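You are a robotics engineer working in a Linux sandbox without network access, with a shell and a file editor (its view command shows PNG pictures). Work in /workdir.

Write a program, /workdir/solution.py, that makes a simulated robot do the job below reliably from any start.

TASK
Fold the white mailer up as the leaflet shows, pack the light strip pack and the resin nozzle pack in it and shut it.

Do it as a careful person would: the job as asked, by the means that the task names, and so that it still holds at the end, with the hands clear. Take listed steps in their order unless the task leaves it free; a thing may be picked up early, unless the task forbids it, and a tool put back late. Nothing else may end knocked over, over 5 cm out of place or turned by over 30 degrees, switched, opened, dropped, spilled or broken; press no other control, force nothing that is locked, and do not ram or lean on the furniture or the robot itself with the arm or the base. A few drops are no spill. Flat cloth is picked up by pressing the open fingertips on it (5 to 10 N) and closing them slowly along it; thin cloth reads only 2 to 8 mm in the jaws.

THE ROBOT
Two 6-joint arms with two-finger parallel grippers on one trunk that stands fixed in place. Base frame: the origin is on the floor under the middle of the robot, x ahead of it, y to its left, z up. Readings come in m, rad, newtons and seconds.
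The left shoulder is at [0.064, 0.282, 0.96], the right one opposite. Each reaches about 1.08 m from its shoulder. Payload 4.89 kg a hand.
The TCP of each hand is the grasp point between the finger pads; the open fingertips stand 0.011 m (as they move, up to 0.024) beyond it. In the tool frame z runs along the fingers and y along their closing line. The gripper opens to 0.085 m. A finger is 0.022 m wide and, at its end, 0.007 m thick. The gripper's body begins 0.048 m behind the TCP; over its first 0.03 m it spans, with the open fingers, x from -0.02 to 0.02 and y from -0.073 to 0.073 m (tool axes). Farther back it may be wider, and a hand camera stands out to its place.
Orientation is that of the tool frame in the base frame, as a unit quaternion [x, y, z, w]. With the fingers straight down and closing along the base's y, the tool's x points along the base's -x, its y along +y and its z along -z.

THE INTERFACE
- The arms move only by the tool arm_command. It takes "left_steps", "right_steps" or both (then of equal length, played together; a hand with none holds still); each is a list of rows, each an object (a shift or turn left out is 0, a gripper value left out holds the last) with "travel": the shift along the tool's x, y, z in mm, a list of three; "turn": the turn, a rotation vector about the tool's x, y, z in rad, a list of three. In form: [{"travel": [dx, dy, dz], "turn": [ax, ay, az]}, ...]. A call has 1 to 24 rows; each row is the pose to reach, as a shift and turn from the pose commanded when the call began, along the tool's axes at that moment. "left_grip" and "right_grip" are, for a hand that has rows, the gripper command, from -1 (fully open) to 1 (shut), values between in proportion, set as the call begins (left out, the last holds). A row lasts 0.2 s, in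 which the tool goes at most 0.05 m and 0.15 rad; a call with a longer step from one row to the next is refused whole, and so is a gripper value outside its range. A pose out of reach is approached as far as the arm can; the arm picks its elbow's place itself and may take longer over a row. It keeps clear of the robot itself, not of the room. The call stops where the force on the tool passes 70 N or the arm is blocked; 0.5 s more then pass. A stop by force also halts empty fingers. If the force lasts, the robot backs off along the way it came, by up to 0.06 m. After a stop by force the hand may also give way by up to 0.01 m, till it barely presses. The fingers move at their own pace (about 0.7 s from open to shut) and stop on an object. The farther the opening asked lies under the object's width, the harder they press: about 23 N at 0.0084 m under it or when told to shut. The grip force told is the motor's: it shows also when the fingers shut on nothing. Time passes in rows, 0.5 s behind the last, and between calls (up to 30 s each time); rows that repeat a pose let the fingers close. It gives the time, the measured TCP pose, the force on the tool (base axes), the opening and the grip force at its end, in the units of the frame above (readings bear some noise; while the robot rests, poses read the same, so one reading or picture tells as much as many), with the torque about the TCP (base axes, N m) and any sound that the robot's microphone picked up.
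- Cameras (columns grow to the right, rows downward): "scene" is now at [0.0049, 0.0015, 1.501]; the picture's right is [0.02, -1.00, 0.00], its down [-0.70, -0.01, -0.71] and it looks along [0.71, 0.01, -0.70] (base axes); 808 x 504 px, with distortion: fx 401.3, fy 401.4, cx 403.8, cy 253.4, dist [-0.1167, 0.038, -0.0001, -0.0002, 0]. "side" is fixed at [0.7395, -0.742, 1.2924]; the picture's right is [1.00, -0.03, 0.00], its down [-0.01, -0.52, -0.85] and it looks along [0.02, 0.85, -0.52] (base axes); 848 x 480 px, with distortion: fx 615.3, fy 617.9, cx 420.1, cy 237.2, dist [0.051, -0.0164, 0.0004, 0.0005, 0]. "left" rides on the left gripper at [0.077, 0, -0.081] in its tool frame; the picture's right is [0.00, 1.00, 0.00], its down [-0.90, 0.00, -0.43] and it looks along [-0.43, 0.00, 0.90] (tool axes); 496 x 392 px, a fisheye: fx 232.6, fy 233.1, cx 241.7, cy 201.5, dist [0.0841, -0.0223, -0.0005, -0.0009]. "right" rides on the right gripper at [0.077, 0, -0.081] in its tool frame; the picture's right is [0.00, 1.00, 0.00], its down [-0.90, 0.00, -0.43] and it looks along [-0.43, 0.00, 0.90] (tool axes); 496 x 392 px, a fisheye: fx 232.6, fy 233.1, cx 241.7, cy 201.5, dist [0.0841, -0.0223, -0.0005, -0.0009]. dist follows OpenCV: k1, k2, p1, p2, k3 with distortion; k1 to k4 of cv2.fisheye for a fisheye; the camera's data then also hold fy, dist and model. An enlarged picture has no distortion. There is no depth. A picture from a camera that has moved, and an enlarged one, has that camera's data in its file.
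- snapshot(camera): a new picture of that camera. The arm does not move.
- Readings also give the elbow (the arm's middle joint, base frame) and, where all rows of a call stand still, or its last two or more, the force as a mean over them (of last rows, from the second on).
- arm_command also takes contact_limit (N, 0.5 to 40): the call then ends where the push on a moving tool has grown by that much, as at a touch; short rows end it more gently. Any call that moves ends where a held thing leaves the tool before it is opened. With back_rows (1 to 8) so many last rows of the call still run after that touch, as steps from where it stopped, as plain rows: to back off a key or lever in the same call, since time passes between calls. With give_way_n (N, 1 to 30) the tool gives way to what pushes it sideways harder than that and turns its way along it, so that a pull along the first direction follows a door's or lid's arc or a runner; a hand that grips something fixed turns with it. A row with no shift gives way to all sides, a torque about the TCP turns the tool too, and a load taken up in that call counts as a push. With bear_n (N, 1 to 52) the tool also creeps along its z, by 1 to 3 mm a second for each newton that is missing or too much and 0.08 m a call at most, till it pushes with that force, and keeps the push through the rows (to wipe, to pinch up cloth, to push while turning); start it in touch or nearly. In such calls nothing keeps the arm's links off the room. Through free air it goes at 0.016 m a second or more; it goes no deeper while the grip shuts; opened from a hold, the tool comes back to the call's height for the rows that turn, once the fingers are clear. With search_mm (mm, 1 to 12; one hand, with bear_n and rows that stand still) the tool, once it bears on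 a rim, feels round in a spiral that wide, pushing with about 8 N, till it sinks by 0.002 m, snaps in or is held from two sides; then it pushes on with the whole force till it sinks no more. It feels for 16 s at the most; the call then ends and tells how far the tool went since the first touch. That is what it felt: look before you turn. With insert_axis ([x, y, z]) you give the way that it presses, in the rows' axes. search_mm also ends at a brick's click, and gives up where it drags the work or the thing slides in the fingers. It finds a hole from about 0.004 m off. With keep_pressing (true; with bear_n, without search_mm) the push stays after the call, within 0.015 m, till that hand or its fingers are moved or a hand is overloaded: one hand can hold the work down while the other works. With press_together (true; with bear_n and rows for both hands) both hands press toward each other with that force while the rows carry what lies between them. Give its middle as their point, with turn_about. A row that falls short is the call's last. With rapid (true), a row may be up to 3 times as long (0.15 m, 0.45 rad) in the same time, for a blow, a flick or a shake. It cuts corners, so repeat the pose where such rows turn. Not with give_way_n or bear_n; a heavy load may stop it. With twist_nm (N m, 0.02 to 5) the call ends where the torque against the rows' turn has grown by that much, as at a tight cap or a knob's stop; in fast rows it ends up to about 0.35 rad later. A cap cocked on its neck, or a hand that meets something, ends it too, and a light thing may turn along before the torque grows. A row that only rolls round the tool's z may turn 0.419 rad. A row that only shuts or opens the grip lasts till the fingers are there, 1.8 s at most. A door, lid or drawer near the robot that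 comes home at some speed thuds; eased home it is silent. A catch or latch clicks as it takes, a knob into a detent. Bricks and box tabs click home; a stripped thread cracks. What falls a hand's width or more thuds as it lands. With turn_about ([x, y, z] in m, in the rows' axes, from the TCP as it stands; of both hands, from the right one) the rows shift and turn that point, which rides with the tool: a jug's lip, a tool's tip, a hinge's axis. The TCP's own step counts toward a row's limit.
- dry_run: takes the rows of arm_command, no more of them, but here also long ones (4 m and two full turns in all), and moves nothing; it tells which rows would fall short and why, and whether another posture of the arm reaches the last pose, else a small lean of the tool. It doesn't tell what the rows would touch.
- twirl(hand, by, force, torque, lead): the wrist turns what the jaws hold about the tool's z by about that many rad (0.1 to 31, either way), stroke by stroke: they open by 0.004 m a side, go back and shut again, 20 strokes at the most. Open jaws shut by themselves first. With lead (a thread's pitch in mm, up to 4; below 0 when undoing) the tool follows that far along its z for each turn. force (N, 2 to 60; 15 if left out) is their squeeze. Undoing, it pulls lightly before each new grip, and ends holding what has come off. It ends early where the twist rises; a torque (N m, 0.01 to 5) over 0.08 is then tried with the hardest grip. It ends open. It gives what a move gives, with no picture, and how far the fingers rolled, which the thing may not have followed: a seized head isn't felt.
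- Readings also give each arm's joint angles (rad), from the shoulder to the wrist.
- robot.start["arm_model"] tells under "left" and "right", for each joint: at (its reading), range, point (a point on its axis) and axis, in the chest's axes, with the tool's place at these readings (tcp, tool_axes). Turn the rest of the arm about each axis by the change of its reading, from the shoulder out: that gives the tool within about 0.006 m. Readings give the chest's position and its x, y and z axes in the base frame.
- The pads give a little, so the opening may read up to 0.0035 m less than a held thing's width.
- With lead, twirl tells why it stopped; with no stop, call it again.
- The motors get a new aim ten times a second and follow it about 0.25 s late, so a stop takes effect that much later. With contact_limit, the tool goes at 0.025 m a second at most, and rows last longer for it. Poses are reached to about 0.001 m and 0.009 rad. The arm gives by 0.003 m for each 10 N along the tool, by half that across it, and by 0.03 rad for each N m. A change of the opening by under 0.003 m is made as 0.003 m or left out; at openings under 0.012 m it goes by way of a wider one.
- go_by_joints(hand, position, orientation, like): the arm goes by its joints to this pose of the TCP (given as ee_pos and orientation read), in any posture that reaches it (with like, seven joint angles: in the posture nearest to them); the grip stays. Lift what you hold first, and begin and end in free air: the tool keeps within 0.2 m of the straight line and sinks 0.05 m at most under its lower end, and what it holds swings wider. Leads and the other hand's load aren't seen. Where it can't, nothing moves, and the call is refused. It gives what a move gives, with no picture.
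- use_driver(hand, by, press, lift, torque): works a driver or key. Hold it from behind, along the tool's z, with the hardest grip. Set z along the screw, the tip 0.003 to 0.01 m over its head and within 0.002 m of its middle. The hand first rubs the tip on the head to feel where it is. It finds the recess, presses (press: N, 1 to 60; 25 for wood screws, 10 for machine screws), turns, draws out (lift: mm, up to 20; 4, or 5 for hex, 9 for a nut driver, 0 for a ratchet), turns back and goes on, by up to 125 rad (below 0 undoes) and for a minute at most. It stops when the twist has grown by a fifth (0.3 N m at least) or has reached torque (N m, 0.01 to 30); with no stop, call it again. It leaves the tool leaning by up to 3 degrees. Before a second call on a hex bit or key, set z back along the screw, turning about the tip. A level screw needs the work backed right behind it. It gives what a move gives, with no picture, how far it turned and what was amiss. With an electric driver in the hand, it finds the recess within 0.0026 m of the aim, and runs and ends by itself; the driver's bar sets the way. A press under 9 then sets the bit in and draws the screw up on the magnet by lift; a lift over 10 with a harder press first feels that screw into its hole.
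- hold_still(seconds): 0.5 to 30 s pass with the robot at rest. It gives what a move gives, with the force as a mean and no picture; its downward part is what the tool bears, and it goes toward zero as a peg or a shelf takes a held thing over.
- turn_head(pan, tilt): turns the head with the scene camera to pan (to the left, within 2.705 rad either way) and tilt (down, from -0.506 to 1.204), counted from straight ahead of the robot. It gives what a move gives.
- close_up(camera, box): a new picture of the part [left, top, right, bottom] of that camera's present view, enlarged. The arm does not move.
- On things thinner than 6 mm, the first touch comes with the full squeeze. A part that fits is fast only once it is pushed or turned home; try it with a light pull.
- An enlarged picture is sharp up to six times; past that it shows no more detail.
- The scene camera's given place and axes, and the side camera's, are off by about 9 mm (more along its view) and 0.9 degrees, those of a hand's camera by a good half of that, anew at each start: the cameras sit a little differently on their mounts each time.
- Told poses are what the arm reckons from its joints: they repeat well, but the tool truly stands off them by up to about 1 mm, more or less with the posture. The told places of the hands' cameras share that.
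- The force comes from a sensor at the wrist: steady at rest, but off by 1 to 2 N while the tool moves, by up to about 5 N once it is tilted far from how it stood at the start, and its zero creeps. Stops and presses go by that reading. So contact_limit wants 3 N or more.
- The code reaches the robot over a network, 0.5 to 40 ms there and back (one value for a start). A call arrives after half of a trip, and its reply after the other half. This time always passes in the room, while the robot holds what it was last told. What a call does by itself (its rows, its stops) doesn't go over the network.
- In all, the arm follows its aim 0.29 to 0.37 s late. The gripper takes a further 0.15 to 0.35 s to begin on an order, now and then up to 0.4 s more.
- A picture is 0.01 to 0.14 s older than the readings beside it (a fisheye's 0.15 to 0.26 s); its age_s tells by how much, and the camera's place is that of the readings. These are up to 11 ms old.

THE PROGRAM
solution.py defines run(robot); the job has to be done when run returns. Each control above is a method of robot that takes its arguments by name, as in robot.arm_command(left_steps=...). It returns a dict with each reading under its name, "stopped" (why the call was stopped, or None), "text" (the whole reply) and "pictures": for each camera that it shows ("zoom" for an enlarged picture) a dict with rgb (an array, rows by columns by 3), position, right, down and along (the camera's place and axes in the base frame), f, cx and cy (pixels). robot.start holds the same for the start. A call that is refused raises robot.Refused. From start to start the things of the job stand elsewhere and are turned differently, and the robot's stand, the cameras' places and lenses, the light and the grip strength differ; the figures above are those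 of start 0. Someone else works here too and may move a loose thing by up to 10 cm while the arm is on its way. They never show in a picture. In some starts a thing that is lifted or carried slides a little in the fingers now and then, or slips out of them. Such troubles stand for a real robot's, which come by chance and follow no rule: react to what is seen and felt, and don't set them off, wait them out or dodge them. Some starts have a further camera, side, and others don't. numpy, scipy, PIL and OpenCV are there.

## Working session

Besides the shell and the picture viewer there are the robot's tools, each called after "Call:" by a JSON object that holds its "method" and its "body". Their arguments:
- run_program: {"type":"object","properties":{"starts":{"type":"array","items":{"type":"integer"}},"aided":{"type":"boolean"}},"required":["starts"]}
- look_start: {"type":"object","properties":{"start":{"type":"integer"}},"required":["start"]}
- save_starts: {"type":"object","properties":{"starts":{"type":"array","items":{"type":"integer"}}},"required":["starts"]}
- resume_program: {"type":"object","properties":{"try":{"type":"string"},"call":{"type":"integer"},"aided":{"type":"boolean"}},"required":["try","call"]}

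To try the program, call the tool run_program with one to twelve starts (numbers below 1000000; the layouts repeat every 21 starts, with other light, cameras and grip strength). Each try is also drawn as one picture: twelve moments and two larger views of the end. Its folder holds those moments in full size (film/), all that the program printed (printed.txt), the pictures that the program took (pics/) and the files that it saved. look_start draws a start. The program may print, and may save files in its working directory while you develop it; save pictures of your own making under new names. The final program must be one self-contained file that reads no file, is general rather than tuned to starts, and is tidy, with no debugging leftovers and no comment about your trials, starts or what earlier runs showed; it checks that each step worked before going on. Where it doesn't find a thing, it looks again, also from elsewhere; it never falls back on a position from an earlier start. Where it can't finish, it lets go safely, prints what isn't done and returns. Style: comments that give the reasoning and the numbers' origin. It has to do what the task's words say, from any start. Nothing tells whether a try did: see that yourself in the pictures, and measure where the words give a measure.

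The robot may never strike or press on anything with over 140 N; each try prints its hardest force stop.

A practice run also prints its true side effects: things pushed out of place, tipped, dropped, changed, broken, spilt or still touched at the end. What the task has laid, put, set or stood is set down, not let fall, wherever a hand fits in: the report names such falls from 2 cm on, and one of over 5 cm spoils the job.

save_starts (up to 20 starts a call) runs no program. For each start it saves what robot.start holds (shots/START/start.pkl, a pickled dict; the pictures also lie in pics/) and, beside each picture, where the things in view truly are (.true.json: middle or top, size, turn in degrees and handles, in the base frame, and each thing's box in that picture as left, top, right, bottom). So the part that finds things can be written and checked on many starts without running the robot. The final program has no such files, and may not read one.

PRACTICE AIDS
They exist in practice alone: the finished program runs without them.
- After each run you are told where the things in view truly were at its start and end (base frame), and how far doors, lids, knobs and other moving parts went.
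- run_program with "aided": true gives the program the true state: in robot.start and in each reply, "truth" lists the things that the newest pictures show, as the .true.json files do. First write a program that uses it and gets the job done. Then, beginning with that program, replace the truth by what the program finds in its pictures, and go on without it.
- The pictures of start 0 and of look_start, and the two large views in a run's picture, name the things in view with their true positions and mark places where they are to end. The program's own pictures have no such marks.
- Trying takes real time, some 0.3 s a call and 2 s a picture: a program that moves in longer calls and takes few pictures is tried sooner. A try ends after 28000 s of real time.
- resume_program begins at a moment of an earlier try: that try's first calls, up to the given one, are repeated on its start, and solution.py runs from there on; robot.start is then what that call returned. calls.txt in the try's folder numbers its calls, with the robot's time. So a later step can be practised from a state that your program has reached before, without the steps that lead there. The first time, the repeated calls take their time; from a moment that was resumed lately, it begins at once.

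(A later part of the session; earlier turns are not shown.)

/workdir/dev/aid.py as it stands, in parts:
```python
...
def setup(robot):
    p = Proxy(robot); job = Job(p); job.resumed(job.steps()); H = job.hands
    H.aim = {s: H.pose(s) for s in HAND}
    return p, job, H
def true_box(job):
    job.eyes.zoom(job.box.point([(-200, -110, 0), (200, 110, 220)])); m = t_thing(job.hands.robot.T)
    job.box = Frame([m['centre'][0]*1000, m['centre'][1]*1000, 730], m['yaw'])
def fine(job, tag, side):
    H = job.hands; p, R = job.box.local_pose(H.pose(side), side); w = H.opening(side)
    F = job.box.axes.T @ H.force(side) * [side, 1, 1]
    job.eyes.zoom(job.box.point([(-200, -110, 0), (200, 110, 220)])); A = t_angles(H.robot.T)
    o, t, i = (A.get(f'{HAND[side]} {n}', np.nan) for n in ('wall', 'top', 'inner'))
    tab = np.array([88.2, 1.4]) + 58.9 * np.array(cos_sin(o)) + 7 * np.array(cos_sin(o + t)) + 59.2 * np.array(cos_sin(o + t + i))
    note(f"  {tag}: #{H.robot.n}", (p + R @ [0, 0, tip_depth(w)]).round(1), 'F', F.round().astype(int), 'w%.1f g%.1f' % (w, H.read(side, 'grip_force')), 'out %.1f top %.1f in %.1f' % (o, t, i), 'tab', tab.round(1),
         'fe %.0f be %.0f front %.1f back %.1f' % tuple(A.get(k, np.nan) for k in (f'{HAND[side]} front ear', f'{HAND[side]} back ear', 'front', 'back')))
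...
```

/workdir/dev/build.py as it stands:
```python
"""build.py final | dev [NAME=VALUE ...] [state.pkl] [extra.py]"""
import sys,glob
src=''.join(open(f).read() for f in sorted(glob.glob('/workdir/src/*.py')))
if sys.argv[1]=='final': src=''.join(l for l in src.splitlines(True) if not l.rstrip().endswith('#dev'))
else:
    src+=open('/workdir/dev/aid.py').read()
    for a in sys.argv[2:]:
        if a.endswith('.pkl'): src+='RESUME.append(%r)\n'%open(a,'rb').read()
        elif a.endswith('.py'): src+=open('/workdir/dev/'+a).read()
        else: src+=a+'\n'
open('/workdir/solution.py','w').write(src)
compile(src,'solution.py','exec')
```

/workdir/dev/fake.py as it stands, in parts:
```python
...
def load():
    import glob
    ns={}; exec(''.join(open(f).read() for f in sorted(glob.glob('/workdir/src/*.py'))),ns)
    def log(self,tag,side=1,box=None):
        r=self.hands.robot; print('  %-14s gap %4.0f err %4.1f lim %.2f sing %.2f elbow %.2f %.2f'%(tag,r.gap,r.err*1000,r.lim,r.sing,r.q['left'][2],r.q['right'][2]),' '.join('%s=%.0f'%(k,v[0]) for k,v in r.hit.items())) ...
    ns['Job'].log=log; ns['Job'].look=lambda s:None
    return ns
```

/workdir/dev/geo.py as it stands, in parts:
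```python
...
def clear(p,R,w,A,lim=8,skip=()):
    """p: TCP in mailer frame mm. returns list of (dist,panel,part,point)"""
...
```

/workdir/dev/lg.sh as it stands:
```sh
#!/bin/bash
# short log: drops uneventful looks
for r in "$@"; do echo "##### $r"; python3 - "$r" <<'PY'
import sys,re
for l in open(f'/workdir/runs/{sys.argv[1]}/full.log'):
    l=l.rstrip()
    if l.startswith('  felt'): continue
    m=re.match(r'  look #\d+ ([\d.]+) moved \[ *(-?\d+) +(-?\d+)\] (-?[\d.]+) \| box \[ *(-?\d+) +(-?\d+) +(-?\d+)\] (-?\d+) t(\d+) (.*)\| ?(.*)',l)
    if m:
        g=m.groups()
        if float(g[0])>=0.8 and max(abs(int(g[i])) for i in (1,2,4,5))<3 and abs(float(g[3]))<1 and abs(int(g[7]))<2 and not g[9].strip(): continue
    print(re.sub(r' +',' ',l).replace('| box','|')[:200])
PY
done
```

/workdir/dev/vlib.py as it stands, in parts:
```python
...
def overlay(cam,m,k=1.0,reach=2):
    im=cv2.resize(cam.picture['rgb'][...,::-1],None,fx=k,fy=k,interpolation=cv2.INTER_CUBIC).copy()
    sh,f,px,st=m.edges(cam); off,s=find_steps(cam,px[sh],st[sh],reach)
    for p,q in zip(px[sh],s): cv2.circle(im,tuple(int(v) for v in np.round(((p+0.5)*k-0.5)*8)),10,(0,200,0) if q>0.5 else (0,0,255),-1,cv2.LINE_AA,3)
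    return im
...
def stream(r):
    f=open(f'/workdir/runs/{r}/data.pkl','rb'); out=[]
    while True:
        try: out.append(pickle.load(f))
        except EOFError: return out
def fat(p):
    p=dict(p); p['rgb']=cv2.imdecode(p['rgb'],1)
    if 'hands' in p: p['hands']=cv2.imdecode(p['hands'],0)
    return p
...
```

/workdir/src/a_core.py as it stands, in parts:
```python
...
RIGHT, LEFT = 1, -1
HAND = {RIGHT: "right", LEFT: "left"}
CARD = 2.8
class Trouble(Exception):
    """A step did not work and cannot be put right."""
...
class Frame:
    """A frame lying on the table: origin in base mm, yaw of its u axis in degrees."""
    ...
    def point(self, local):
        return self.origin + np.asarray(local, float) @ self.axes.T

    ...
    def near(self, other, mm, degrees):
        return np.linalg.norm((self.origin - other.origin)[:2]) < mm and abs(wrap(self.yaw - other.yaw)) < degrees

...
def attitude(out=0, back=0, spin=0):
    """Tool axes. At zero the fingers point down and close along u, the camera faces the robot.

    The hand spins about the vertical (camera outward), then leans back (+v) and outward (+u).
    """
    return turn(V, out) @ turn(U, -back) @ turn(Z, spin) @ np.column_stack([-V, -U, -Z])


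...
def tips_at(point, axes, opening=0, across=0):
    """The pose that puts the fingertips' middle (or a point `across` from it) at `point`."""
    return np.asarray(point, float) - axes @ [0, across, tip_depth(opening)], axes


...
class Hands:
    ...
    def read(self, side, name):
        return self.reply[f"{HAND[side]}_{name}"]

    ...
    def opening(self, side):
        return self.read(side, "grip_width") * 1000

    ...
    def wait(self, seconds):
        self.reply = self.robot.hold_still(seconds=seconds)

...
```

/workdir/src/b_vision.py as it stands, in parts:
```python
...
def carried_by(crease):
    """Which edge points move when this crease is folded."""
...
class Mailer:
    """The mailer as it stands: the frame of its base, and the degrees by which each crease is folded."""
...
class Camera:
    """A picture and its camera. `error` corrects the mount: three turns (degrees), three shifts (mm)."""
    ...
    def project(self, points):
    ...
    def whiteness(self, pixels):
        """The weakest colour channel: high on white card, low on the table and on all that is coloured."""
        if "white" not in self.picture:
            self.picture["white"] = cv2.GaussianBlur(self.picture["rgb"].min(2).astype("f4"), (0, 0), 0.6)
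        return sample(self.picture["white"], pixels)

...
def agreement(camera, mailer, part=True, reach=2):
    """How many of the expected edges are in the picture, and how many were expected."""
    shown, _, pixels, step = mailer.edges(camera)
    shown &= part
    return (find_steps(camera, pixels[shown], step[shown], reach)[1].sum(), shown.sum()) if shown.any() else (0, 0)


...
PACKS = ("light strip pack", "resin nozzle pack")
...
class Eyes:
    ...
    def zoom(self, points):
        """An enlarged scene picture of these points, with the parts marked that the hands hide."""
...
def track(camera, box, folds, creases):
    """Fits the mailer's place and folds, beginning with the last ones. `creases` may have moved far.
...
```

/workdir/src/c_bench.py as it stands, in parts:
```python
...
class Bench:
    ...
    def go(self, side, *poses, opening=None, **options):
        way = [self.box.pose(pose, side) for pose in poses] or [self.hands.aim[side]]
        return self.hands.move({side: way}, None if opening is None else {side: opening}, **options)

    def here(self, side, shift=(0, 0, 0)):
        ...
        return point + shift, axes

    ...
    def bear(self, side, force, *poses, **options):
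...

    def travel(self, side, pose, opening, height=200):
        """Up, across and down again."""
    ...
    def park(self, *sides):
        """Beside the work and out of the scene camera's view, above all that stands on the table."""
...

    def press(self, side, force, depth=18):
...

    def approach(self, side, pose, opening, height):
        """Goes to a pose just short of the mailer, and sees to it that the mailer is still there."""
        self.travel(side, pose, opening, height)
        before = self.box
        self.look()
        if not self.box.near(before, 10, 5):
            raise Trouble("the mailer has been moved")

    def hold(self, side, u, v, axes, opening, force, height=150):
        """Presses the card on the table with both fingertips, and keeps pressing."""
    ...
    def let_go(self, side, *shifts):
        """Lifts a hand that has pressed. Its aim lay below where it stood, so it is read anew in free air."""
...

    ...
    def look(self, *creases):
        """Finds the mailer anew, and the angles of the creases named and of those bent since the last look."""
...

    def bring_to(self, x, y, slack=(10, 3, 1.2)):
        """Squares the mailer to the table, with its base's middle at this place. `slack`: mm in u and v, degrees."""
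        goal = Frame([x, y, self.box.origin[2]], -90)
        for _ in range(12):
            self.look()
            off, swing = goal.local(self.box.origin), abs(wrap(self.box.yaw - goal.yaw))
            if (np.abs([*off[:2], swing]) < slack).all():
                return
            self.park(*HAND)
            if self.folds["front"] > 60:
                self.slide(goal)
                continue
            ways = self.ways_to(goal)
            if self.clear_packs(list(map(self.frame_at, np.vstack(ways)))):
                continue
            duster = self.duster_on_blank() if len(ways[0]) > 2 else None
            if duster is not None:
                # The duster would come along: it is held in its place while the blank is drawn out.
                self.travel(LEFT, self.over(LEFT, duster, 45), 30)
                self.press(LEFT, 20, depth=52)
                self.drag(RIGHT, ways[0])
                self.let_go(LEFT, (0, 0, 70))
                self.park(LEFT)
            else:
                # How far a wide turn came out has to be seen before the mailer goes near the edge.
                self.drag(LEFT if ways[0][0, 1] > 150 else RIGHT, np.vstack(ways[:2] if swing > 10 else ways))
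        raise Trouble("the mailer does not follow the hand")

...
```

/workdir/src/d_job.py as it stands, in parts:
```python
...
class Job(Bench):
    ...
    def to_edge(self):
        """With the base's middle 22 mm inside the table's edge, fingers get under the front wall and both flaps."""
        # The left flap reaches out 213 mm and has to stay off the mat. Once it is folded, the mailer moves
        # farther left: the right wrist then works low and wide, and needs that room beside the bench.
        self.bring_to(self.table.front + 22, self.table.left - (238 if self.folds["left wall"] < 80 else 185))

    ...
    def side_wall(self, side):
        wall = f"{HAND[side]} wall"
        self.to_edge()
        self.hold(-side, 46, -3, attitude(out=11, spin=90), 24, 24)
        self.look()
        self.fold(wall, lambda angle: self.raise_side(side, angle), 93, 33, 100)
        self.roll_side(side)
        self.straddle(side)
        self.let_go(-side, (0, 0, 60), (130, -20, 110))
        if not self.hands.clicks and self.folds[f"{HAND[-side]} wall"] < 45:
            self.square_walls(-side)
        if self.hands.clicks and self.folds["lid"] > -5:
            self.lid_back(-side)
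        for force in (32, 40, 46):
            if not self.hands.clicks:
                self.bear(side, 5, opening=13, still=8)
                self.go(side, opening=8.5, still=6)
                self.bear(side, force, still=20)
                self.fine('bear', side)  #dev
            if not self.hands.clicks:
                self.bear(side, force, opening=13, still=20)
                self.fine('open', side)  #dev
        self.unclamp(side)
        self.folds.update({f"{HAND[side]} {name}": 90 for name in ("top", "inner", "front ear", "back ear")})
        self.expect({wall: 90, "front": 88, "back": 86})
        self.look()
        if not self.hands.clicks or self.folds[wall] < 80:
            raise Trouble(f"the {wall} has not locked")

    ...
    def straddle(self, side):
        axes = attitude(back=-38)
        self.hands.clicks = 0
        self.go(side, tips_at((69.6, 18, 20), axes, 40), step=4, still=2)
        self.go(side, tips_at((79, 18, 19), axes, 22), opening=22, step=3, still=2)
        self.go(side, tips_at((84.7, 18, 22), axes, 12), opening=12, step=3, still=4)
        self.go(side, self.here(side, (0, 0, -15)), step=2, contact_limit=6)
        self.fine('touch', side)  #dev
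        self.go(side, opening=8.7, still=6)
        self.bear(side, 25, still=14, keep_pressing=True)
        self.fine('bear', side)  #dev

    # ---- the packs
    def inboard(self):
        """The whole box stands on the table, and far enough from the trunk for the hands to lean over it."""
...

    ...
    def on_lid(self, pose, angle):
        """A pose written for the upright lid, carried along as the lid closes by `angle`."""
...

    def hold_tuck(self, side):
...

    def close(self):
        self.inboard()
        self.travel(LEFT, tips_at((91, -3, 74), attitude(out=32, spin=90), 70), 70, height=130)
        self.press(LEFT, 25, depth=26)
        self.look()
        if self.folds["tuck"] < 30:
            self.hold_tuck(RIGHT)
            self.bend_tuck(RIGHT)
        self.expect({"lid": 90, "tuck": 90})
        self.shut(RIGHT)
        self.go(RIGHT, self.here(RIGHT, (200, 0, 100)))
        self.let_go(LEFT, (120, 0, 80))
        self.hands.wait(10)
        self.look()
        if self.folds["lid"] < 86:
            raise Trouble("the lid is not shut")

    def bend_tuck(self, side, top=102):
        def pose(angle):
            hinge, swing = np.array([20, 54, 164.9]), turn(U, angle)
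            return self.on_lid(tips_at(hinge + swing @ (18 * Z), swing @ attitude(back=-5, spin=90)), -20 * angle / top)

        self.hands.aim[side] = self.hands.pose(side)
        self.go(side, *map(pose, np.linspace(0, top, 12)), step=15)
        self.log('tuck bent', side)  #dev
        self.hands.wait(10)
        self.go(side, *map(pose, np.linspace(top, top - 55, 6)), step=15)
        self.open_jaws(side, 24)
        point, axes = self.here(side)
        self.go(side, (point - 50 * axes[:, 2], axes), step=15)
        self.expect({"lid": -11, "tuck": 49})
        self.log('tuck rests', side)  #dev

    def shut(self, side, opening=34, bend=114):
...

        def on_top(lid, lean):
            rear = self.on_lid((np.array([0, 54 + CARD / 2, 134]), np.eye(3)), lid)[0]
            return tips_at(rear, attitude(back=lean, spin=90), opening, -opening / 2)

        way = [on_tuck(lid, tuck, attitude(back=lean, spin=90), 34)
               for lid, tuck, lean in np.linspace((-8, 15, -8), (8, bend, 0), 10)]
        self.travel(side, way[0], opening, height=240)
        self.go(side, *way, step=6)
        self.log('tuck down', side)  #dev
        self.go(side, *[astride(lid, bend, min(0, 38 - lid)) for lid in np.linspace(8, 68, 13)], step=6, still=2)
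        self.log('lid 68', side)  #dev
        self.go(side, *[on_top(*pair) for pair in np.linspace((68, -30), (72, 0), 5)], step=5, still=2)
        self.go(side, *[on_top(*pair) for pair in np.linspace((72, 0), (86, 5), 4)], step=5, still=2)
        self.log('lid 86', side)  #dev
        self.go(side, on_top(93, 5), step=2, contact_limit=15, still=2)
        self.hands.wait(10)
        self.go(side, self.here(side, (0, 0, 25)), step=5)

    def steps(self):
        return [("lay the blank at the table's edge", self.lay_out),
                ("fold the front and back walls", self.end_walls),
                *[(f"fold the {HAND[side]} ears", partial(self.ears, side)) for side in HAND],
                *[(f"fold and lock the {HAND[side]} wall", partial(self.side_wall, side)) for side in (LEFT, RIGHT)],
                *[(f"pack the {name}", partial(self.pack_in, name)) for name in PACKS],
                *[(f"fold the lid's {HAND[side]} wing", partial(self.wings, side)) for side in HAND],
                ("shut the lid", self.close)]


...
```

```bash
cd /workdir && cat > /tmp/v1.py <<'EOF'
exec(open('/workdir/dev/vlib.py').read())
ims=[]
for run in ('056_start3','056_start13','056_start16'):
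    L=[d for k,d in stream(run) if k=='look']
    d=[d for d in L if d['folds']['lid']>60][0]
    cam=Camera(fat(d['pic']),d['error']); box=Frame(*d['box'])
    sh,b,f=track(cam,box,d['folds'],[])
    print(run,d['n'],d['creases'],round(sh,2),{k:round(f[k],1) for k in ('lid','tuck','back','front')})
    for lid in (60,70,76,80,84,87,90,93):
        g={**f,'lid':lid,'tuck':90+(90-lid)*0.9}
        print('   ',lid,np.round(agreement(cam,Mailer(b,g)),1),np.round(agreement(cam,Mailer(b,g),carried_by('lid')),1))
    ims.append(overlay(cam,Mailer(b,f),0.66))
cv2.imwrite('/tmp/a.png',np.hstack(ims))
EOF
python3 /tmp/v1.py; grep -h "moved" runs/0{37,38,39,40,41,42,43,44,45,46,47,48}_*/full.log | grep -v "moved \[ *-\?[01] *-\?[01]\] -\?0\." | grep -v "=" | cut -c1-60 | awk '{printf "%s | ", $0} NR%2==0 {print ""}' | sed 's/  */ /g' | head -40
```

```text
056_start3 495 ['lid', 'tuck'] 0.85 {'lid': np.float64(90.0), 'tuck': np.float64(90.0), 'back': np.float64(92.1), 'front': np.float64(88.5)}
    60 [188.5 239. ] [41.4 56. ]
    70 [188.7 230. ] [41.7 49. ]
    76 [187.1 227. ] [40. 46.]
    80 [186.7 227. ] [39.7 46. ]
    84 [185.1 224. ] [38. 43.]
    87 [185.1 222. ] [38. 41.]
    90 [187.1 221. ] [40. 40.]
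    93 [185.1 219. ] [38. 38.]
056_start13 507 ['lid', 'tuck'] 0.81 {'lid': np.float64(90.2), 'tuck': np.float64(90.0), 'back': np.float64(92.0), 'front': np.float64(88.6)}
    60 [189.4 252. ] [45. 67.]
    70 [186. 248.] [41.6 64. ]
    76 [186.5 242. ] [42.1 58. ]
    80 [186.5 238. ] [42.1 54. ]
    84 [184.5 233. ] [40. 49.]
    87 [183.1 228. ] [38.7 44. ]
    90 [184.6 229. ] [40. 40.]
    93 [182.6 227. ] [38. 38.]
056_start16 515 ['lid', 'tuck'] 0.82 {'lid': np.float64(90.4), 'tuck': np.float64(90.0), 'back': np.float64(91.8), 'front': np.float64(88.8)}
    60 [194.7 258. ] [46. 69.]
    70 [190.3 251. ] [41.6 62. ]
    76 [189.2 243. ] [40.5 54. ]
    80 [189.7 240. ] [41. 51.]
    84 [187.2 235. ] [38.5 46. ]
    87 [186.7 233. ] [38. 44.]
    90 [188.7 229. ] [40. 40.]
    93 [186.7 227. ] [38. 38.]
 look #68 0.99 moved [ 8 10] -0.5 | box [-1 -1 2] -1 t0 | | look #82 0.99 moved [2 2] -0.1 | box [0 0 2] 0 t0 | | 
 look #130 0.32 moved [-2 20] -2.3 | box [ 1 20 2] -6 t0 | look #132 0.77 moved [ 0 39] -8.7 | box [1 0 2] 0 t0 | | 
 look #148 0.22 moved [-3 11] -2.3 | box [-2 -5 12] -3 t10 | look #149 0.66 moved [-2 19] -4.3 | box [ -2 -13 12] -1 t | 
 look #152 0.64 moved [-1 2] -0.7 | box [ -1 -15 12] -0 t | look #161 0.49 moved [-1 2] -0.4 | box [ -1 -16 14] -1 t | 
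 look #162 0.59 moved [-4 2] -0.3 | box [ 2 -16 14] -1 t | look #170 0.29 moved [ 1 11] -0.2 | box [ -2 -30 3] -0 t | 
 look #171 0.49 moved [ 0 11] -0.0 | box [ -1 -30 3] -1 t | look #173 0.46 moved [ -1 -18] -0.0 | box [0 0 3] -1 t0 | | 
 look #175 0.16 moved [ 68 124] 125.1 | box [-77 138 3] - | look #51 0.10 moved [2 7] -1.1 | box [-22 87 4] -152 t0 | 
 look #53 0.64 moved [-18 94] 27.0 | box [0 0 4] -180 t0 | look #70 0.10 moved [1 7] -0.2 | box [ 30 -260 -726] 146 | 
 look #72 0.10 moved [1 7] -0.2 | box [ 30 -260 -726] 146 | look #74 0.10 moved [1 7] -0.2 | box [ 30 -260 -726] 146 | 
 look #80 0.10 moved [1 7] -0.2 | box [ 30 -260 -726] 146 | look #82 0.10 moved [1 7] -0.2 | box [ 30 -260 -726] 146 | 
 look #84 0.10 moved [1 7] -0.2 | box [ 30 -260 -726] 146 | look #51 0.07 moved [-2 -1] 0.9 | box [27 93 -1] 126 t0 | | 
 look #53 0.09 moved [-40 -13] -10.2 | box [ 44 115 -1] 13 | look #55 0.99 moved [24 92] 128.1 | box [ 0 0 -1] -1 t0 | 
 look #72 0.07 moved [-1 -5] 2.3 | box [32 79 -1] 120 t0 | | look #74 0.08 moved [-45 -25] -14.3 | box [ 45 114 -1] 13 | 
 look #76 0.99 moved [27 75] 123.2 | box [ 0 0 -1] -1 t0 | look #93 0.06 moved [ 7 -4] 3.1 | box [26 70 -1] 115 t0 | | 
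 look #95 0.10 moved [-51 -23] -21.9 | box [ 40 114 -1] 14 | look #97 0.99 moved [29 68] 118.6 | box [ 0 0 -1] -1 t0 | 
 look #114 0.09 moved [10 -3] 3.2 | box [23 65 -1] 112 t0 | look #116 0.11 moved [-52 -23] -16.4 | box [ 53 106 -1] 1 | 
 look #118 0.99 moved [30 63] 115.5 | box [ 0 1 -1] -0 t0 | look #135 0.08 moved [3 0] 0.5 | box [27 63 -1] 110 t0 | | 
 look #137 0.11 moved [-58 -17] -20.3 | box [ 54 105 -1] 1 | look #139 0.99 moved [29 63] 112.1 | box [ 0 0 -1] -1 t0 | 
 look #161 0.08 moved [-3 0] 0.6 | box [34 61 -1] 107 t0 | look #163 0.10 moved [-65 -12] -32.6 | box [ 41 114 -1] 1 | 
 look #165 0.99 moved [32 61] 108.6 | box [ 0 0 -1] -1 t0 | look #182 0.08 moved [-6 2] -2.3 | box [33 61 -2] 106 t0 | 
 look #184 0.11 moved [-64 -8] -26.4 | box [ 53 105 -2] 1 | look #186 0.99 moved [31 62] 105.3 | box [ 0 1 -2] -1 t0 | 
 look #203 0.09 moved [-2 -4] 0.1 | box [33 60 -1] 102 t0 | look #205 0.10 moved [-71 -7] -39.7 | box [ 39 114 -1] 1 | 
 look #207 0.99 moved [32 56] 102.5 | box [ 0 1 -1] -1 t0 | look #224 0.11 moved [ 4 -3] 2.9 | box [32 54 -1] 96 t0 | | 
 look #226 0.11 moved [ 4 -3] 2.9 | box [32 54 -1] 96 t0 | | look #228 0.99 moved [34 52] 100.0 | box [ 0 1 -1] -1 t0 | 
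 look #245 0.10 moved [ 1 -4] -0.3 | box [32 55 -1] 97 t0 | look #247 0.10 moved [ 1 -4] -0.3 | box [32 55 -1] 97 t0 | 
 look #249 0.99 moved [34 51] 97.5 | box [ 0 1 -1] -0 t0 | look #266 0.13 moved [ 6 -8] 2.2 | box [30 58 -1] 92 t0 | | 
 look #268 0.13 moved [ 6 -8] 2.2 | box [30 58 -1] 92 t0 | | look #270 0.99 moved [34 51] 94.9 | box [ 0 0 -1] -1 t0 | 
 look #287 0.12 moved [ 3 -9] -0.1 | box [30 57 -2] 92 t0 | look #289 0.12 moved [ 3 -9] -0.1 | box [30 57 -2] 92 t0 | 
 look #291 0.99 moved [34 48] 92.5 | box [ 0 1 -2] -0 t0 | look #54 0.99 moved [-16 9] -6.9 | box [1 0 4] -0 t0 | | 
 look #72 0.98 moved [-5 19] -10.9 | box [1 1 4] -0 t0 | | look #87 0.99 moved [5 1] -1.5 | box [1 0 4] 1 t0 | | 
 look #103 0.99 moved [ 3 -3] -0.2 | box [0 0 4] 0 t0 | | look #297 0.69 moved [0 5] 0.3 | box [1 0 0] -0 t0 | | 
 look #299 0.69 moved [0 5] 0.3 | box [1 0 0] -0 t0 | | look #301 0.69 moved [0 5] 0.3 | box [1 0 0] -0 t0 | | 
 look #55 0.99 moved [ 0 -12] 0.7 | box [ 0 -1 0] -1 t0 | look #73 0.99 moved [-4 3] -0.9 | box [ 0 2 -1] -1 t0 | | 
 look #89 0.99 moved [ 5 -7] -0.2 | box [-1 0 -1] -1 t0 | | look #103 0.99 moved [2 0] -0.1 | box [-1 0 -1] -1 t0 | | 
 look #260 0.80 moved [0 2] 0.9 | box [1 0 1] -1 t0 | fron | look #262 0.80 moved [0 2] 0.9 | box [1 0 1] -1 t0 | fron | 
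 look #74 0.93 moved [-53 -15] -40.8 | box [ 0 -3 6] -1 t2 | look #92 0.93 moved [-3 27] -6.2 | box [-1 -1 4] -1 t1 | | 
 look #109 0.95 moved [0 0] -4.3 | box [-3 -2 4] -1 t1 | | look #125 0.92 moved [ 0 11] 1.3 | box [-3 -2 4] -1 t1 | | 
 look #141 0.93 moved [-2 8] 2.8 | box [-3 -2 4] -1 t1 | | look #157 0.93 moved [-4 7] 1.4 | box [-3 -2 4] -0 t1 | | 
 look #173 0.92 moved [-1 18] 5.5 | box [-3 -1 4] -0 t1 | | look #189 0.93 moved [-5 20] 5.0 | box [-3 -2 4] -1 t1 | | 
 look #205 0.95 moved [-5 10] 2.0 | box [-3 -1 4] -1 t1 | | look #226 0.15 moved [-9 0] -5.1 | box [-1 51 4] -3 t1 | grep: runs/037_*/full.log: No such file or directory
grep: runs/044_*/full.log: No such file or directory
grep: runs/045_*/full.log: No such file or directory
```

View /tmp/a.png

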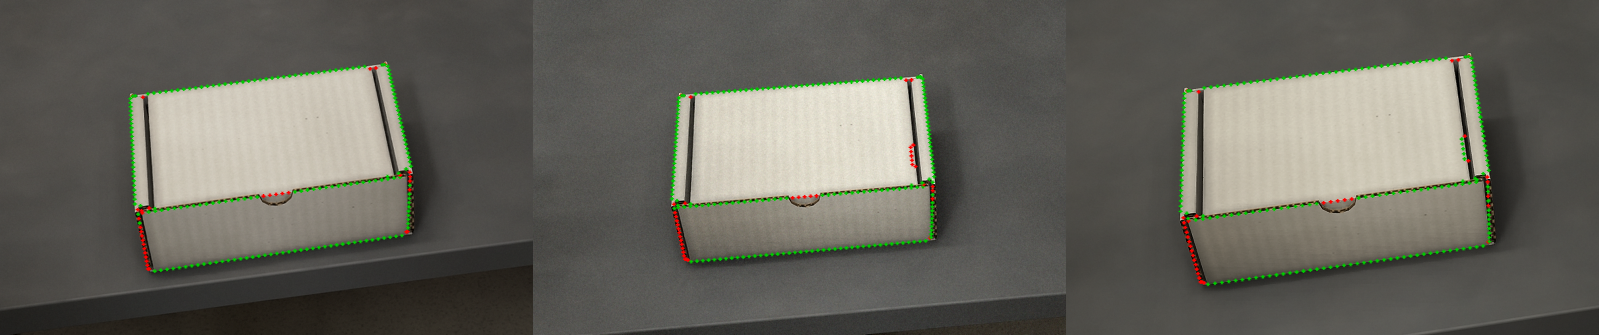

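```bash
cd /workdir && cat > dev/x5.py <<'EOF'
def run(robot):
    p, job, H = setup(robot); side = RIGHT
    true_box(job); fine(job, 'start', side)
    job.go(side, opening=8.7, still=6); fine(job, 'w 8.7', side)
    asked = 8.7
    for k in range(2):
        if H.opening(side) > 10.2 and not H.clicks:
            asked -= H.opening(side) - 9.2
            job.go(side, opening=asked, still=8); fine(job, 'w %.1f' % asked, side)
    job.bear(side, 25, still=14, keep_pressing=True); fine(job, 'bear 25', side)
    job.let_go(-side, (0, 0, 60), (130, -20, 110)); fine(job, 'holder off', side)
EOF
python3 dev/build.py dev runs/056_start3/state_238.pkl x5.py; sed -n 272,279p runs/056_start3/calls.txt; grep "^#27[0-9]" runs/056_start3/calls.log | cut -c1-250
```

```text
272 552.2 s arm_command
273 554.2 s arm_command
274 555.5 s arm_command
275 555.5 s close_up
276 557.8 s arm_command
277 561.5 s arm_command
278 561.5 s close_up
279 563.2 s arm_command
#271 t=550.3 [1] n=7 {} {} e=[[-0.7, -0.7, 2.9]] F=[[1.0, -3.0, 7.0], [-1.0, -0.0, 24.0]] | 
#272 t=552.2 [1] n=6 {1: 22} {} e=[[-0.6, 2.3, 2.3]] F=[[0.0, 2.0, 5.0], [-1.0, -1.0, 24.0]] | 
#273 t=554.2 [1] n=7 {1: 12} {} e=[[-1.3, 3.1, 0.9]] F=[[1.0, 6.0, 2.0], [-1.0, -1.0, 24.0]] | 
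#274 t=555.5 [1] n=8 {} {'contact_limit': 6} e=[[-1.3, 2.6, 0.0]] F=[[0.0, 3.0, 1.0], [-2.0, -1.0, 24.0]] | stopped in row 4 (right hand): the force on the tool changed by as much as was asked; the commanded pose now lies on the row's line, as far al
#276 t=557.8 [1] n=7 {1: 8.7} {} e=[[-1.0, 1.2, 0.1]] F=[[0.0, 3.0, 2.0], [-1.0, -1.0, 24.0]] | 
#277 t=561.5 [1] n=15 {} {'bear_n': 25, 'keep_pressing': True} e=[[-1.8, 1.2, 0.0]] F=[[-3.0, -1.0, 21.0], [-1.0, -1.0, 24.0]] | 
#279 t=563.2 [-1] n=5 {} {} e=[[-0.6, -0.0, -9.8]] F=[[-4.0, -2.0, 24.0], [-0.0, -1.0, 0.0]] | 
```

Call:
{"method": "resume_program", "body": {"try": "056_start3", "call": 275, "aided": true}}

```text
start 3: the program ran to its end; ended at 570 s after 13 calls; force stops 0; side effects: mailer right side is still touched; mailer right roll is still touched; mailer right inner is still touched; picture: runs/057_start3/film.png
truly, at the start (base frame, m): white mailer middle [0.764, -0.078, 0.731], turned -68.0 degrees; light strip pack middle [0.959, -0.217, 0.738], turned -127.0 degrees; white mailer inside top [0.767, -0.076, 0.733], turned -68.0 degrees; resin nozzle pack middle [0.935, -0.358, 0.738], turned 127.0 degrees; white mailer left inner wall middle [0.696, 0.092, 0.731], turned to 0.0 degrees (shut 90.0, open 0.0); white mailer left front ear middle [0.647, -0.007, 0.731], turned to -0.0 degrees (shut 90.0, open 0.0); white mailer left wall top middle [0.708, 0.062, 0.731], turned to 0.0 degrees (shut 90.0, open 0.0); water bottle middle [0.41, -0.75, 0.976], turned -180.0 degrees; white mailer left outer wall middle [0.72, 0.032, 0.731], turned to -0.0 degrees (shut 90.0, open 0.0); white mailer left back ear middle [0.8, 0.053, 0.731], turned to 0.0 degrees (shut 90.0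, open 0.0); white mailer right front ear middle [0.727, -0.209, 0.731], turned to -0.0 degrees (shut 90.0, open 0.0); white mailer front wall middle [0.686, -0.109, 0.731], turned to 0.0 degrees (shut 90.0, open 0.0)
truly, at the end (base frame, m): white mailer middle [0.665, 0.053, 0.731], turned -87.0 degrees; light strip pack middle [0.811, -0.351, 0.738], turned -180.0 degrees; white mailer inside top [0.669, 0.054, 0.733], turned -87.0 degrees; resin nozzle pack middle [0.935, -0.358, 0.738], turned 127.0 degrees; white mailer right outer wall middle [0.669, -0.035, 0.761], turned to 90.3 degrees (shut 90.0, open 0.0); white mailer right inner wall middle [0.669, -0.028, 0.762], turned to 93.1 degrees (shut 90.0, open 0.0); white mailer right back ear middle [0.7, -0.03, 0.76], turned to 89.8 degrees (shut 90.0, open 0.0); white mailer right wall top middle [0.669, -0.031, 0.791], turned to 87.4 degrees (shut 90.0, open 0.0); white mailer right front ear middle [0.639, -0.033, 0.76], turned to 89.8 degrees (shut 90.0, open 0.0); white mailer back wall middle [0.719, 0.056, 0.761], turned to 89.1 degrees (shut 90.0, open 0.0); white mailer front wall middle [0.611, 0.051, 0.761], turned to 89.3 degrees (shut 90.0, open 0.0); white mailer right lid wing middle [0.736, -0.041, 0.842], turned to 0.1 degrees (shut 90.0, open 0.0); white mailer left lid wing middle [0.725, 0.155, 0.842], turned to 0.1 degrees (shut 90.0, open 0.0); white mailer lid middle [0.731, 0.057, 0.842], turned to -11.2 degrees (shut 90.0, open 0.0); white mailer left wall top middle [0.66, 0.139, 0.791], turned to 89.0 degrees (shut 90.0, open 0.0); white mailer left outer wall middle [0.66, 0.142, 0.761], turned to 89.5 degrees (shut 90.0, open 0.0)
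truly, parts that move: white mailer left inner wall turns from 90 (shut) to 0 (open) degrees: 0 at the start, 0 to 111.5 on the way, 90.3 at the end; white mailer left front ear turns from 90 (shut) to 0 (open) degrees: -0 at the start, -21.1 to 148.2 on the way, 89.5 at the end; white mailer left wall top turns from 90 (shut) to 0 (open) degrees: 0 at the start, -0.2 to 90.3 on the way, 89 at the end; white mailer left outer wall turns from 90 (shut) to 0 (open) degrees: -0 at the start, -0 to 92.1 on the way, 89.5 at the end; white mailer left back ear turns from 90 (shut) to 0 (open) degrees: 0 at the start, -16.9 to 145 on the way, 89.5 at the end; white mailer right front ear turns from 90 (shut) to 0 (open) degrees: -0 at the start, -21.1 to 147.7 on the way, 89.8 at the end; white mailer front wall turns from 90 (shut) to 0 (open) degrees: 0 at the start, 0 to 143.9 on the way, 89.3 at the end; white mailer right outer wall turns from 90 (shut) to 0 (open) degrees: -0 at the start, -0 to 90.4 on the way, 90.3 at the end
```

```bash
cd /workdir; cat runs/057_start3/full.log
```

```text
  start: #240 [82.4 16.9 21.6] F [-3  0  1] w15.5 g7.7 out 89.3 top 73.0 in 99.6 tab [73.9  3.8] fe 89 be 89 front 88.1 back 88.0
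  w 8.7: #242 [84.5 17.  21.8] F [-1  0  2] w11.2 g5.7 out 89.8 top 69.6 in 108.3 tab [79.5  3.6] fe 90 be 90 front 88.1 back 88.0
  w 6.7: #244 [84.8 16.9 21.8] F [1 2 3] w10.5 g7.1 out 89.9 top 69.3 in 109.6 tab [80.5  3.6] fe 90 be 90 front 88.1 back 88.0
  w 5.4: #246 [84.8 16.8 21.5] F [1 2 3] w9.6 g8.9 out 89.9 top 71.3 in 108.8 tab [81.7  3.4] fe 90 be 90 front 88.1 back 88.0
    #247 ['heard: click, click']
  bear 25: #248 [85.1 16.5 11.1] F [ 4 -1 20] w9.6 g9.7 out 90.1 top 85.7 in 94.7 tab [81.6  1.6] fe 90 be 90 front 89.2 back 88.7
  holder off: #251 [84.2 16.   9.8] F [ 4 -2 25] w9.6 g9.1 out 90.2 top 87.4 in 93.1 tab [81.7  1.4] fe 90 be 90 front 89.3 back 89.1
```

```bash
cd /workdir && python3 - <<'EOF'
p='src/c_bench.py'; s=open(p).read()
s=s.replace('''        before = self.box
        self.look()
        if not self.box.near(before, 3, 1):
            raise Trouble("the mailer has been moved")
        rough''','''        self.look()
        share, before, _ = track(first, self.box, {}, [])
        if share < 0.6 or not self.box.near(before, 3, 1):
            raise Trouble("the mailer has been moved")
        rough''')
s=s.replace('''    def bring_to(self, x, y, slack=(10, 3, 1.2)):''','''    def bring_to(self, x, y, slack):''')
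open(p,'w').write(s)
p='src/d_job.py'; s=open(p).read()
s=s.replace('''(238 if self.folds["left wall"] < 80 else 185))''','''(238 if self.folds["left wall"] < 80 else 185),
                      (10, 3, 1.5) if self.folds["front"] > 60 else (10, 4, 2.6))''')
s=s.replace('''                self.go(side, opening=8.5, still=6)
''','''                self.clamp(side)
''')
s=s.replace('''        self.go(side, opening=8.7, still=6)
        self.bear(side, 25, still=14, keep_pressing=True)
        self.fine('bear', side)  #dev
''','''        self.clamp(side)
        self.bear(side, 25, still=14, keep_pressing=True)
        self.fine('bear', side)  #dev

    def clamp(self, side):
        """The tabs stand over their slots once the jaws read under 10 mm. A harder grip would only brake the press."""
        asked = 8.7
        for _ in range(4):
            self.go(side, opening=asked, still=7)
            if self.hands.clicks or self.hands.opening(side) < 10:
                return
            asked -= self.hands.opening(side) - 9.2
''')
a=s.index('    def close(self):'); b=s.index('    def bend_tuck')
s=s[:a]+'''    def close(self):
        if self.folds["lid"] < 45:
            self.inboard()
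            self.approach(LEFT, tips_at((91, -3, 74), attitude(out=32, spin=90), 70), 70, 130)
            self.press(LEFT, 25, depth=26)
            self.look()
            if self.folds["tuck"] < 30:
                self.hold_tuck(RIGHT)
                self.bend_tuck(RIGHT)
            self.shut(RIGHT)
            self.let_go(LEFT, (120, 0, 80))
        else:
            self.look()
            self.travel(RIGHT, self.on_top(50, 0), 34)
        self.press_lid(RIGHT)
        self.park(*HAND)
        self.hands.wait(10)
        self.look()
        if not self.lid_is_down():
            raise Trouble("the lid is not shut")

    def lid_is_down(self):
        """A lid that stands 4 degrees open shows the shaded tuck flap where its own front strip should be."""
        strips = self.box.point([[(u, v, 62) for u in range(-60, 61, 10)] for v in (0, -45)])
        camera = self.eyes.zoom(np.vstack(strips))
        middle, front = np.median(camera.whiteness(camera.project(strips)), axis=1)
        print('lid', middle, front)  #dev
        return front > 0.88 * middle and not any(map(self.packed, PACKS))

'''+s[b:]
s=s.replace('''        def on_top(lid, lean):
            rear = self.on_lid((np.array([0, 54 + CARD / 2, 134]), np.eye(3)), lid)[0]
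            return tips_at(rear, attitude(back=lean, spin=90), opening, -opening / 2)

''','')
a=s.index('        self.go(side, *[on_top(*pair) for pair in np.linspace((68'); b=s.index('    def steps(self)')
s=s[:a]+'''        self.go(side, *[self.on_top(*pair) for pair in np.linspace((68, -30), (72, 0), 5)], step=5, still=2)
        self.go(side, *[self.on_top(*pair) for pair in np.linspace((72, 0), (86, 5), 4)], step=5, still=2)
        self.log('lid 86', side)  #dev
        self.folds.update({"lid": 90, "tuck": 90})
        self.unsure.clear()

    def on_top(self, lid, lean):
        rear = self.on_lid((np.array([0, 54 + CARD / 2, 134]), np.eye(3)), lid)[0]
        return tips_at(rear, attitude(back=lean, spin=90), 34, -17)

    def press_lid(self, side):
        self.go(side, self.on_top(72, 0), self.on_top(86, 5), step=5) if self.here(side)[0][2] > 110 else None
        self.go(side, self.on_top(93, 5), step=2, contact_limit=15, still=2)
        self.log('lid home', side)  #dev
        self.hands.wait(10)
        self.go(side, self.here(side, (0, 0, 25)), step=5)
        self.go(side, self.here(side, (200, 0, 100)))

'''+s[b:]
s=s.replace('''        self.go(side, self.on_top(72, 0), self.on_top(86, 5), step=5) if self.here(side)[0][2] > 110 else None
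''','')
s=s.replace('''            self.travel(RIGHT, self.on_top(50, 0), 34)
''','''            self.travel(RIGHT, self.on_top(50, 0), 34)
            self.go(RIGHT, self.on_top(72, 0), self.on_top(86, 5), step=5)
''')
open(p,'w').write(s)
EOF
python3 dev/build.py dev MAX_TROUBLES=2; ls shots/9/pics runs/047_start9 runs/047_start9/film; dev/lg.sh 047_start9 | head -30
```

```text
runs/047_start9:
calls.log
calls.txt
data.pkl
film
film.png
full.log
pics
printed.txt
solution.py
state_0.pkl
state_212.pkl

runs/047_start9/film:
00_0s.png
01_18s.png
02_54s.png
03_81s.png
04_104s.png
05_154s.png
06_184s.png
07_257s.png
08_320s.png
09_402s.png
10_558s.png
11_608s.png

shots/9/pics:
000_left.json
000_left.png
000_left.true.json
000_right.json
000_right.png
000_right.true.json
000_scene.json
000_scene.png
000_scene.true.json
000_side.json
000_side.png
000_side.true.json
##### 047_start9
== lay the blank at the table's edge #0 t=0 real 0
 look #15 0.91 moved [-1 1] -0.2 | [ 1 -6 3] 0 t1 |
 calibrated [765.8 145.3 727. 335.4] [0.57, -0.18, -0.72, 0.83, 1.09, 15.52, -0.71, 0.15, -1.23, 2.94, -11.96, 9.06] ['0.80', '0.97', '0.83', '0.86'] box [-1 0 6] -0 t1
 light strip pack #22 true [ 83. -355. 11.] -86 t0 ['0.9 [ 86.3 -354.9] -86']
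 grip 47.6 3.3: #26 t=32 [ 90 -354 9] F [-1 0 1] w48 box [-1 0 6] -0 t1
 resin nozzle pack #38 true [ 50. -238. 11.] -80 t0 ['0.7 [ 52.9 -238.1] -79']
 grip 47.6 6.2: #42 t=54 [ 56 -238 9] F [-1 0 0] w48 box [-1 0 6] -0 t1
 look #70 0.93 moved [-3 21] 1.4 | [-1 0 5] -1 t0 Lwing=2 |
 look #78 0.93 moved [0 0] 0.0 | [-1 0 5] -1 t0 lid=2 |
 look #90 0.93 moved [-6 17] -0.2 | [-2 0 5] -1 t0 Lwing=0 |
 look #106 0.07 moved [-2 1] 2.6 | [14 22 5] 24 t0 |
 look #108 0.93 moved [11 24] 27.1 | [-1 0 5] -0 t0 |
 look #129 0.94 moved [-3 3] 0.4 | [-1 0 5] -1 t0 |
 look #143 0.91 moved [9 3] 11.6 | [-2 0 5] -1 t0 |
 look #156 0.91 moved [ 2 -2] 3.3 | [-2 -1 5] -0 t0 |
 look #170 0.92 moved [ 5 -5] 2.5 | [-3 -2 5] -1 t0 |
 look #174 0.85 moved [0 0] 0.2 | [-3 -2 5] -1 t0 |
 look #183 0.91 moved [ 5 -1] 2.5 | [-4 -2 5] -1 t0 |
 look #187 0.84 moved [0 0] 0.2 | [-4 -2 5] -1 t0 |
 look #196 0.92 moved [ 6 -2] 1.3 | [-3 -2 5] -1 t0 |
 look #200 0.85 moved [0 0] 0.1 | [-3 -2 5] -1 t0 |
TROUBLE the mailer does not follow the hand ['lay_out:1040', 'to_edge:1020', 'bring_to:887']
 trouble: #209 t=349 [542 -80 255] F [-1 0 0] w85 box [ 3 -4 5] 2 t0
== lay the blank at the table's edge #212 t=353 real 1426
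 look #213 0.91 moved [ 6 -2] 3.2 | [-3 -2 5] -1 t0 |
 look #217 0.86 moved [0 0] 0.2 | [-3 -2 5] -1 t0 back=2 |
 look #226 0.91 moved [7 0] 5.5 | [-4 -1 5] -0 t1 |
 look #230 0.87 moved [0 0] 0.2 | [-4 -1 5] -1 t1 |
 look #239 0.92 moved [ 4 -4] 1.2 | [-4 -2 5] -1 t1 |
```

```bash
cd /workdir && cat > /tmp/v2.py <<'EOF'
exec(open('/workdir/dev/vlib.py').read())
S=stream('047_start9')
cal=[d for k,d in S if k=='cal'][0]
L=[d for k,d in S if k=='look']
ims=[fat(cal['first'])['rgb'][...,::-1]]+[fat(L[i]['pic'])['rgb'][...,::-1] for i in (2,5,-1)]
cv2.imwrite('/tmp/a.png',np.vstack([np.hstack(ims[:2]),np.hstack(ims[2:])]))
print([t for t in cal['truth'] if t['name']=='duster'])
st=pickle.load(open('shots/9/start.pkl','rb'))
print([t for f in glob.glob('shots/9/pics/*scene.true.json') for t in json.load(open(f)) if t['name'] in('duster','white mailer')] )
EOF
python3 /tmp/v2.py
```

```text
[{'name': 'duster', 'centre': [0.822, 0.461, 0.75], 'corners': [[0.78, 0.334, 0.748], [0.898, 0.535, 0.741], [0.791, 0.572, 0.733], [0.739, 0.355, 0.742]], 'top_z': 0.791, 'own_corners': [[0.791, 0.572, 0.733], [0.885, 0.507, 0.733], [0.776, 0.365, 0.733], [0.843, 0.452, 0.753]], 'lies_open': 0.26}]Traceback (most recent call last):
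  File "/tmp/v2.py", line 9, in <module>
    print([t for f in glob.glob('shots/9/pics/*scene.true.json') for t in json.load(open(f)) if t['name'] in('duster','white mailer')] )
                                                                                                ~^^^^^^^^
TypeError: string indices must be integers, not 'str'
```

View /tmp/a.png

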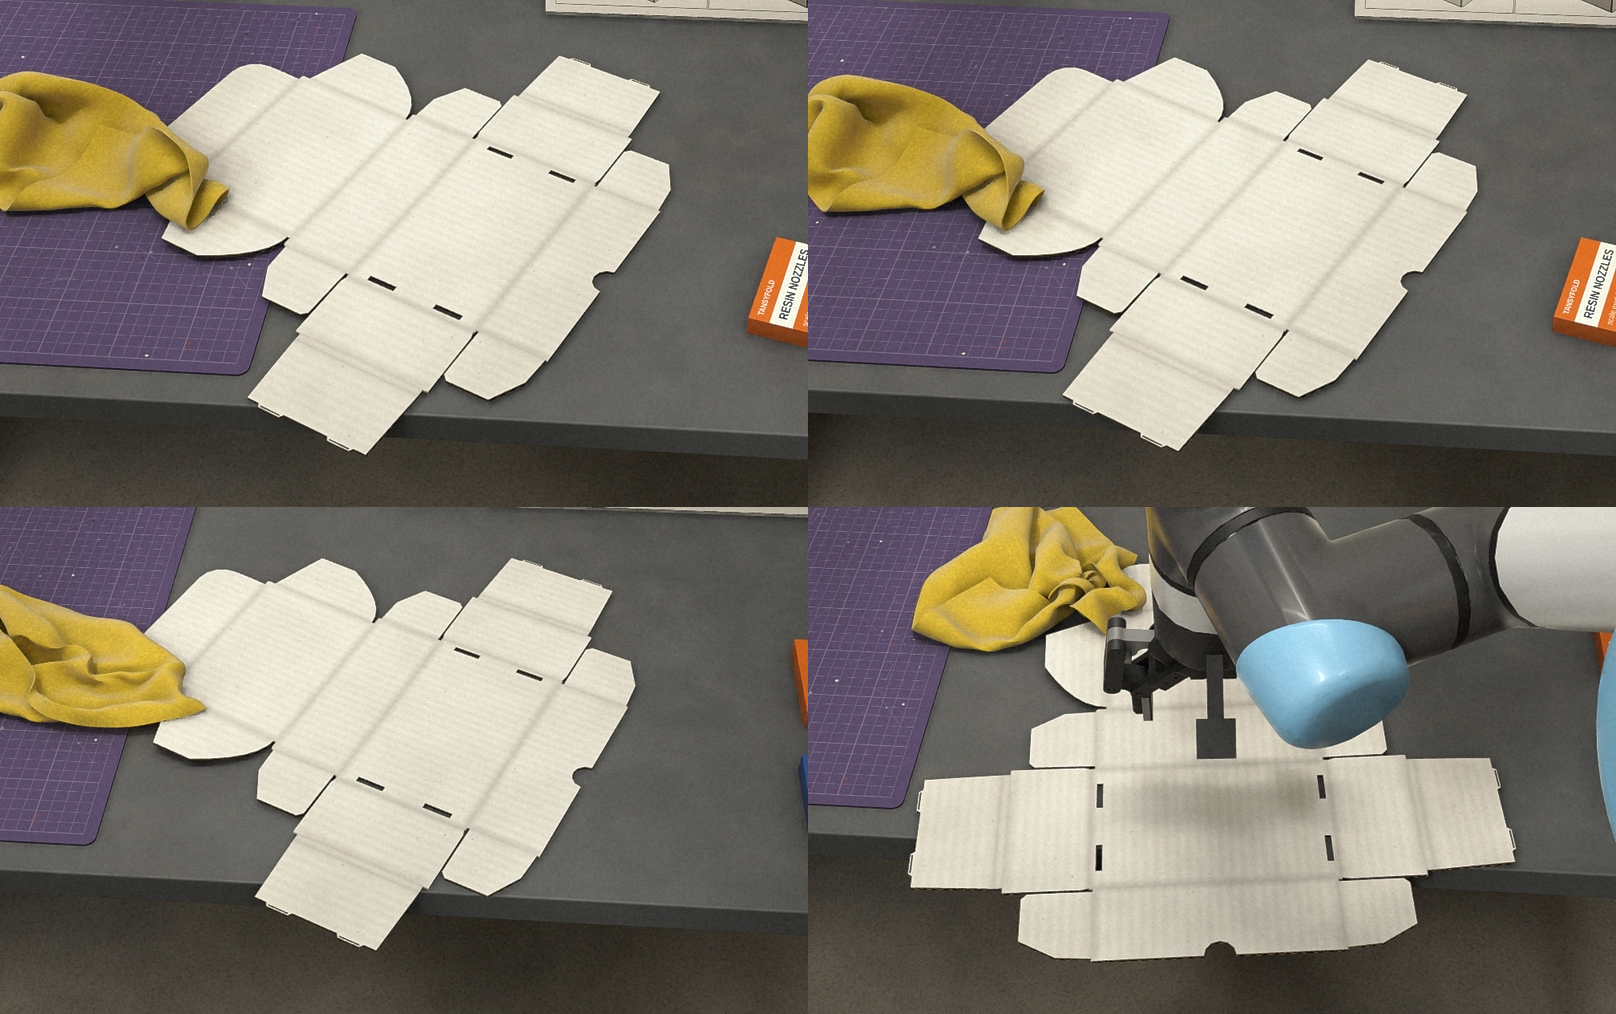

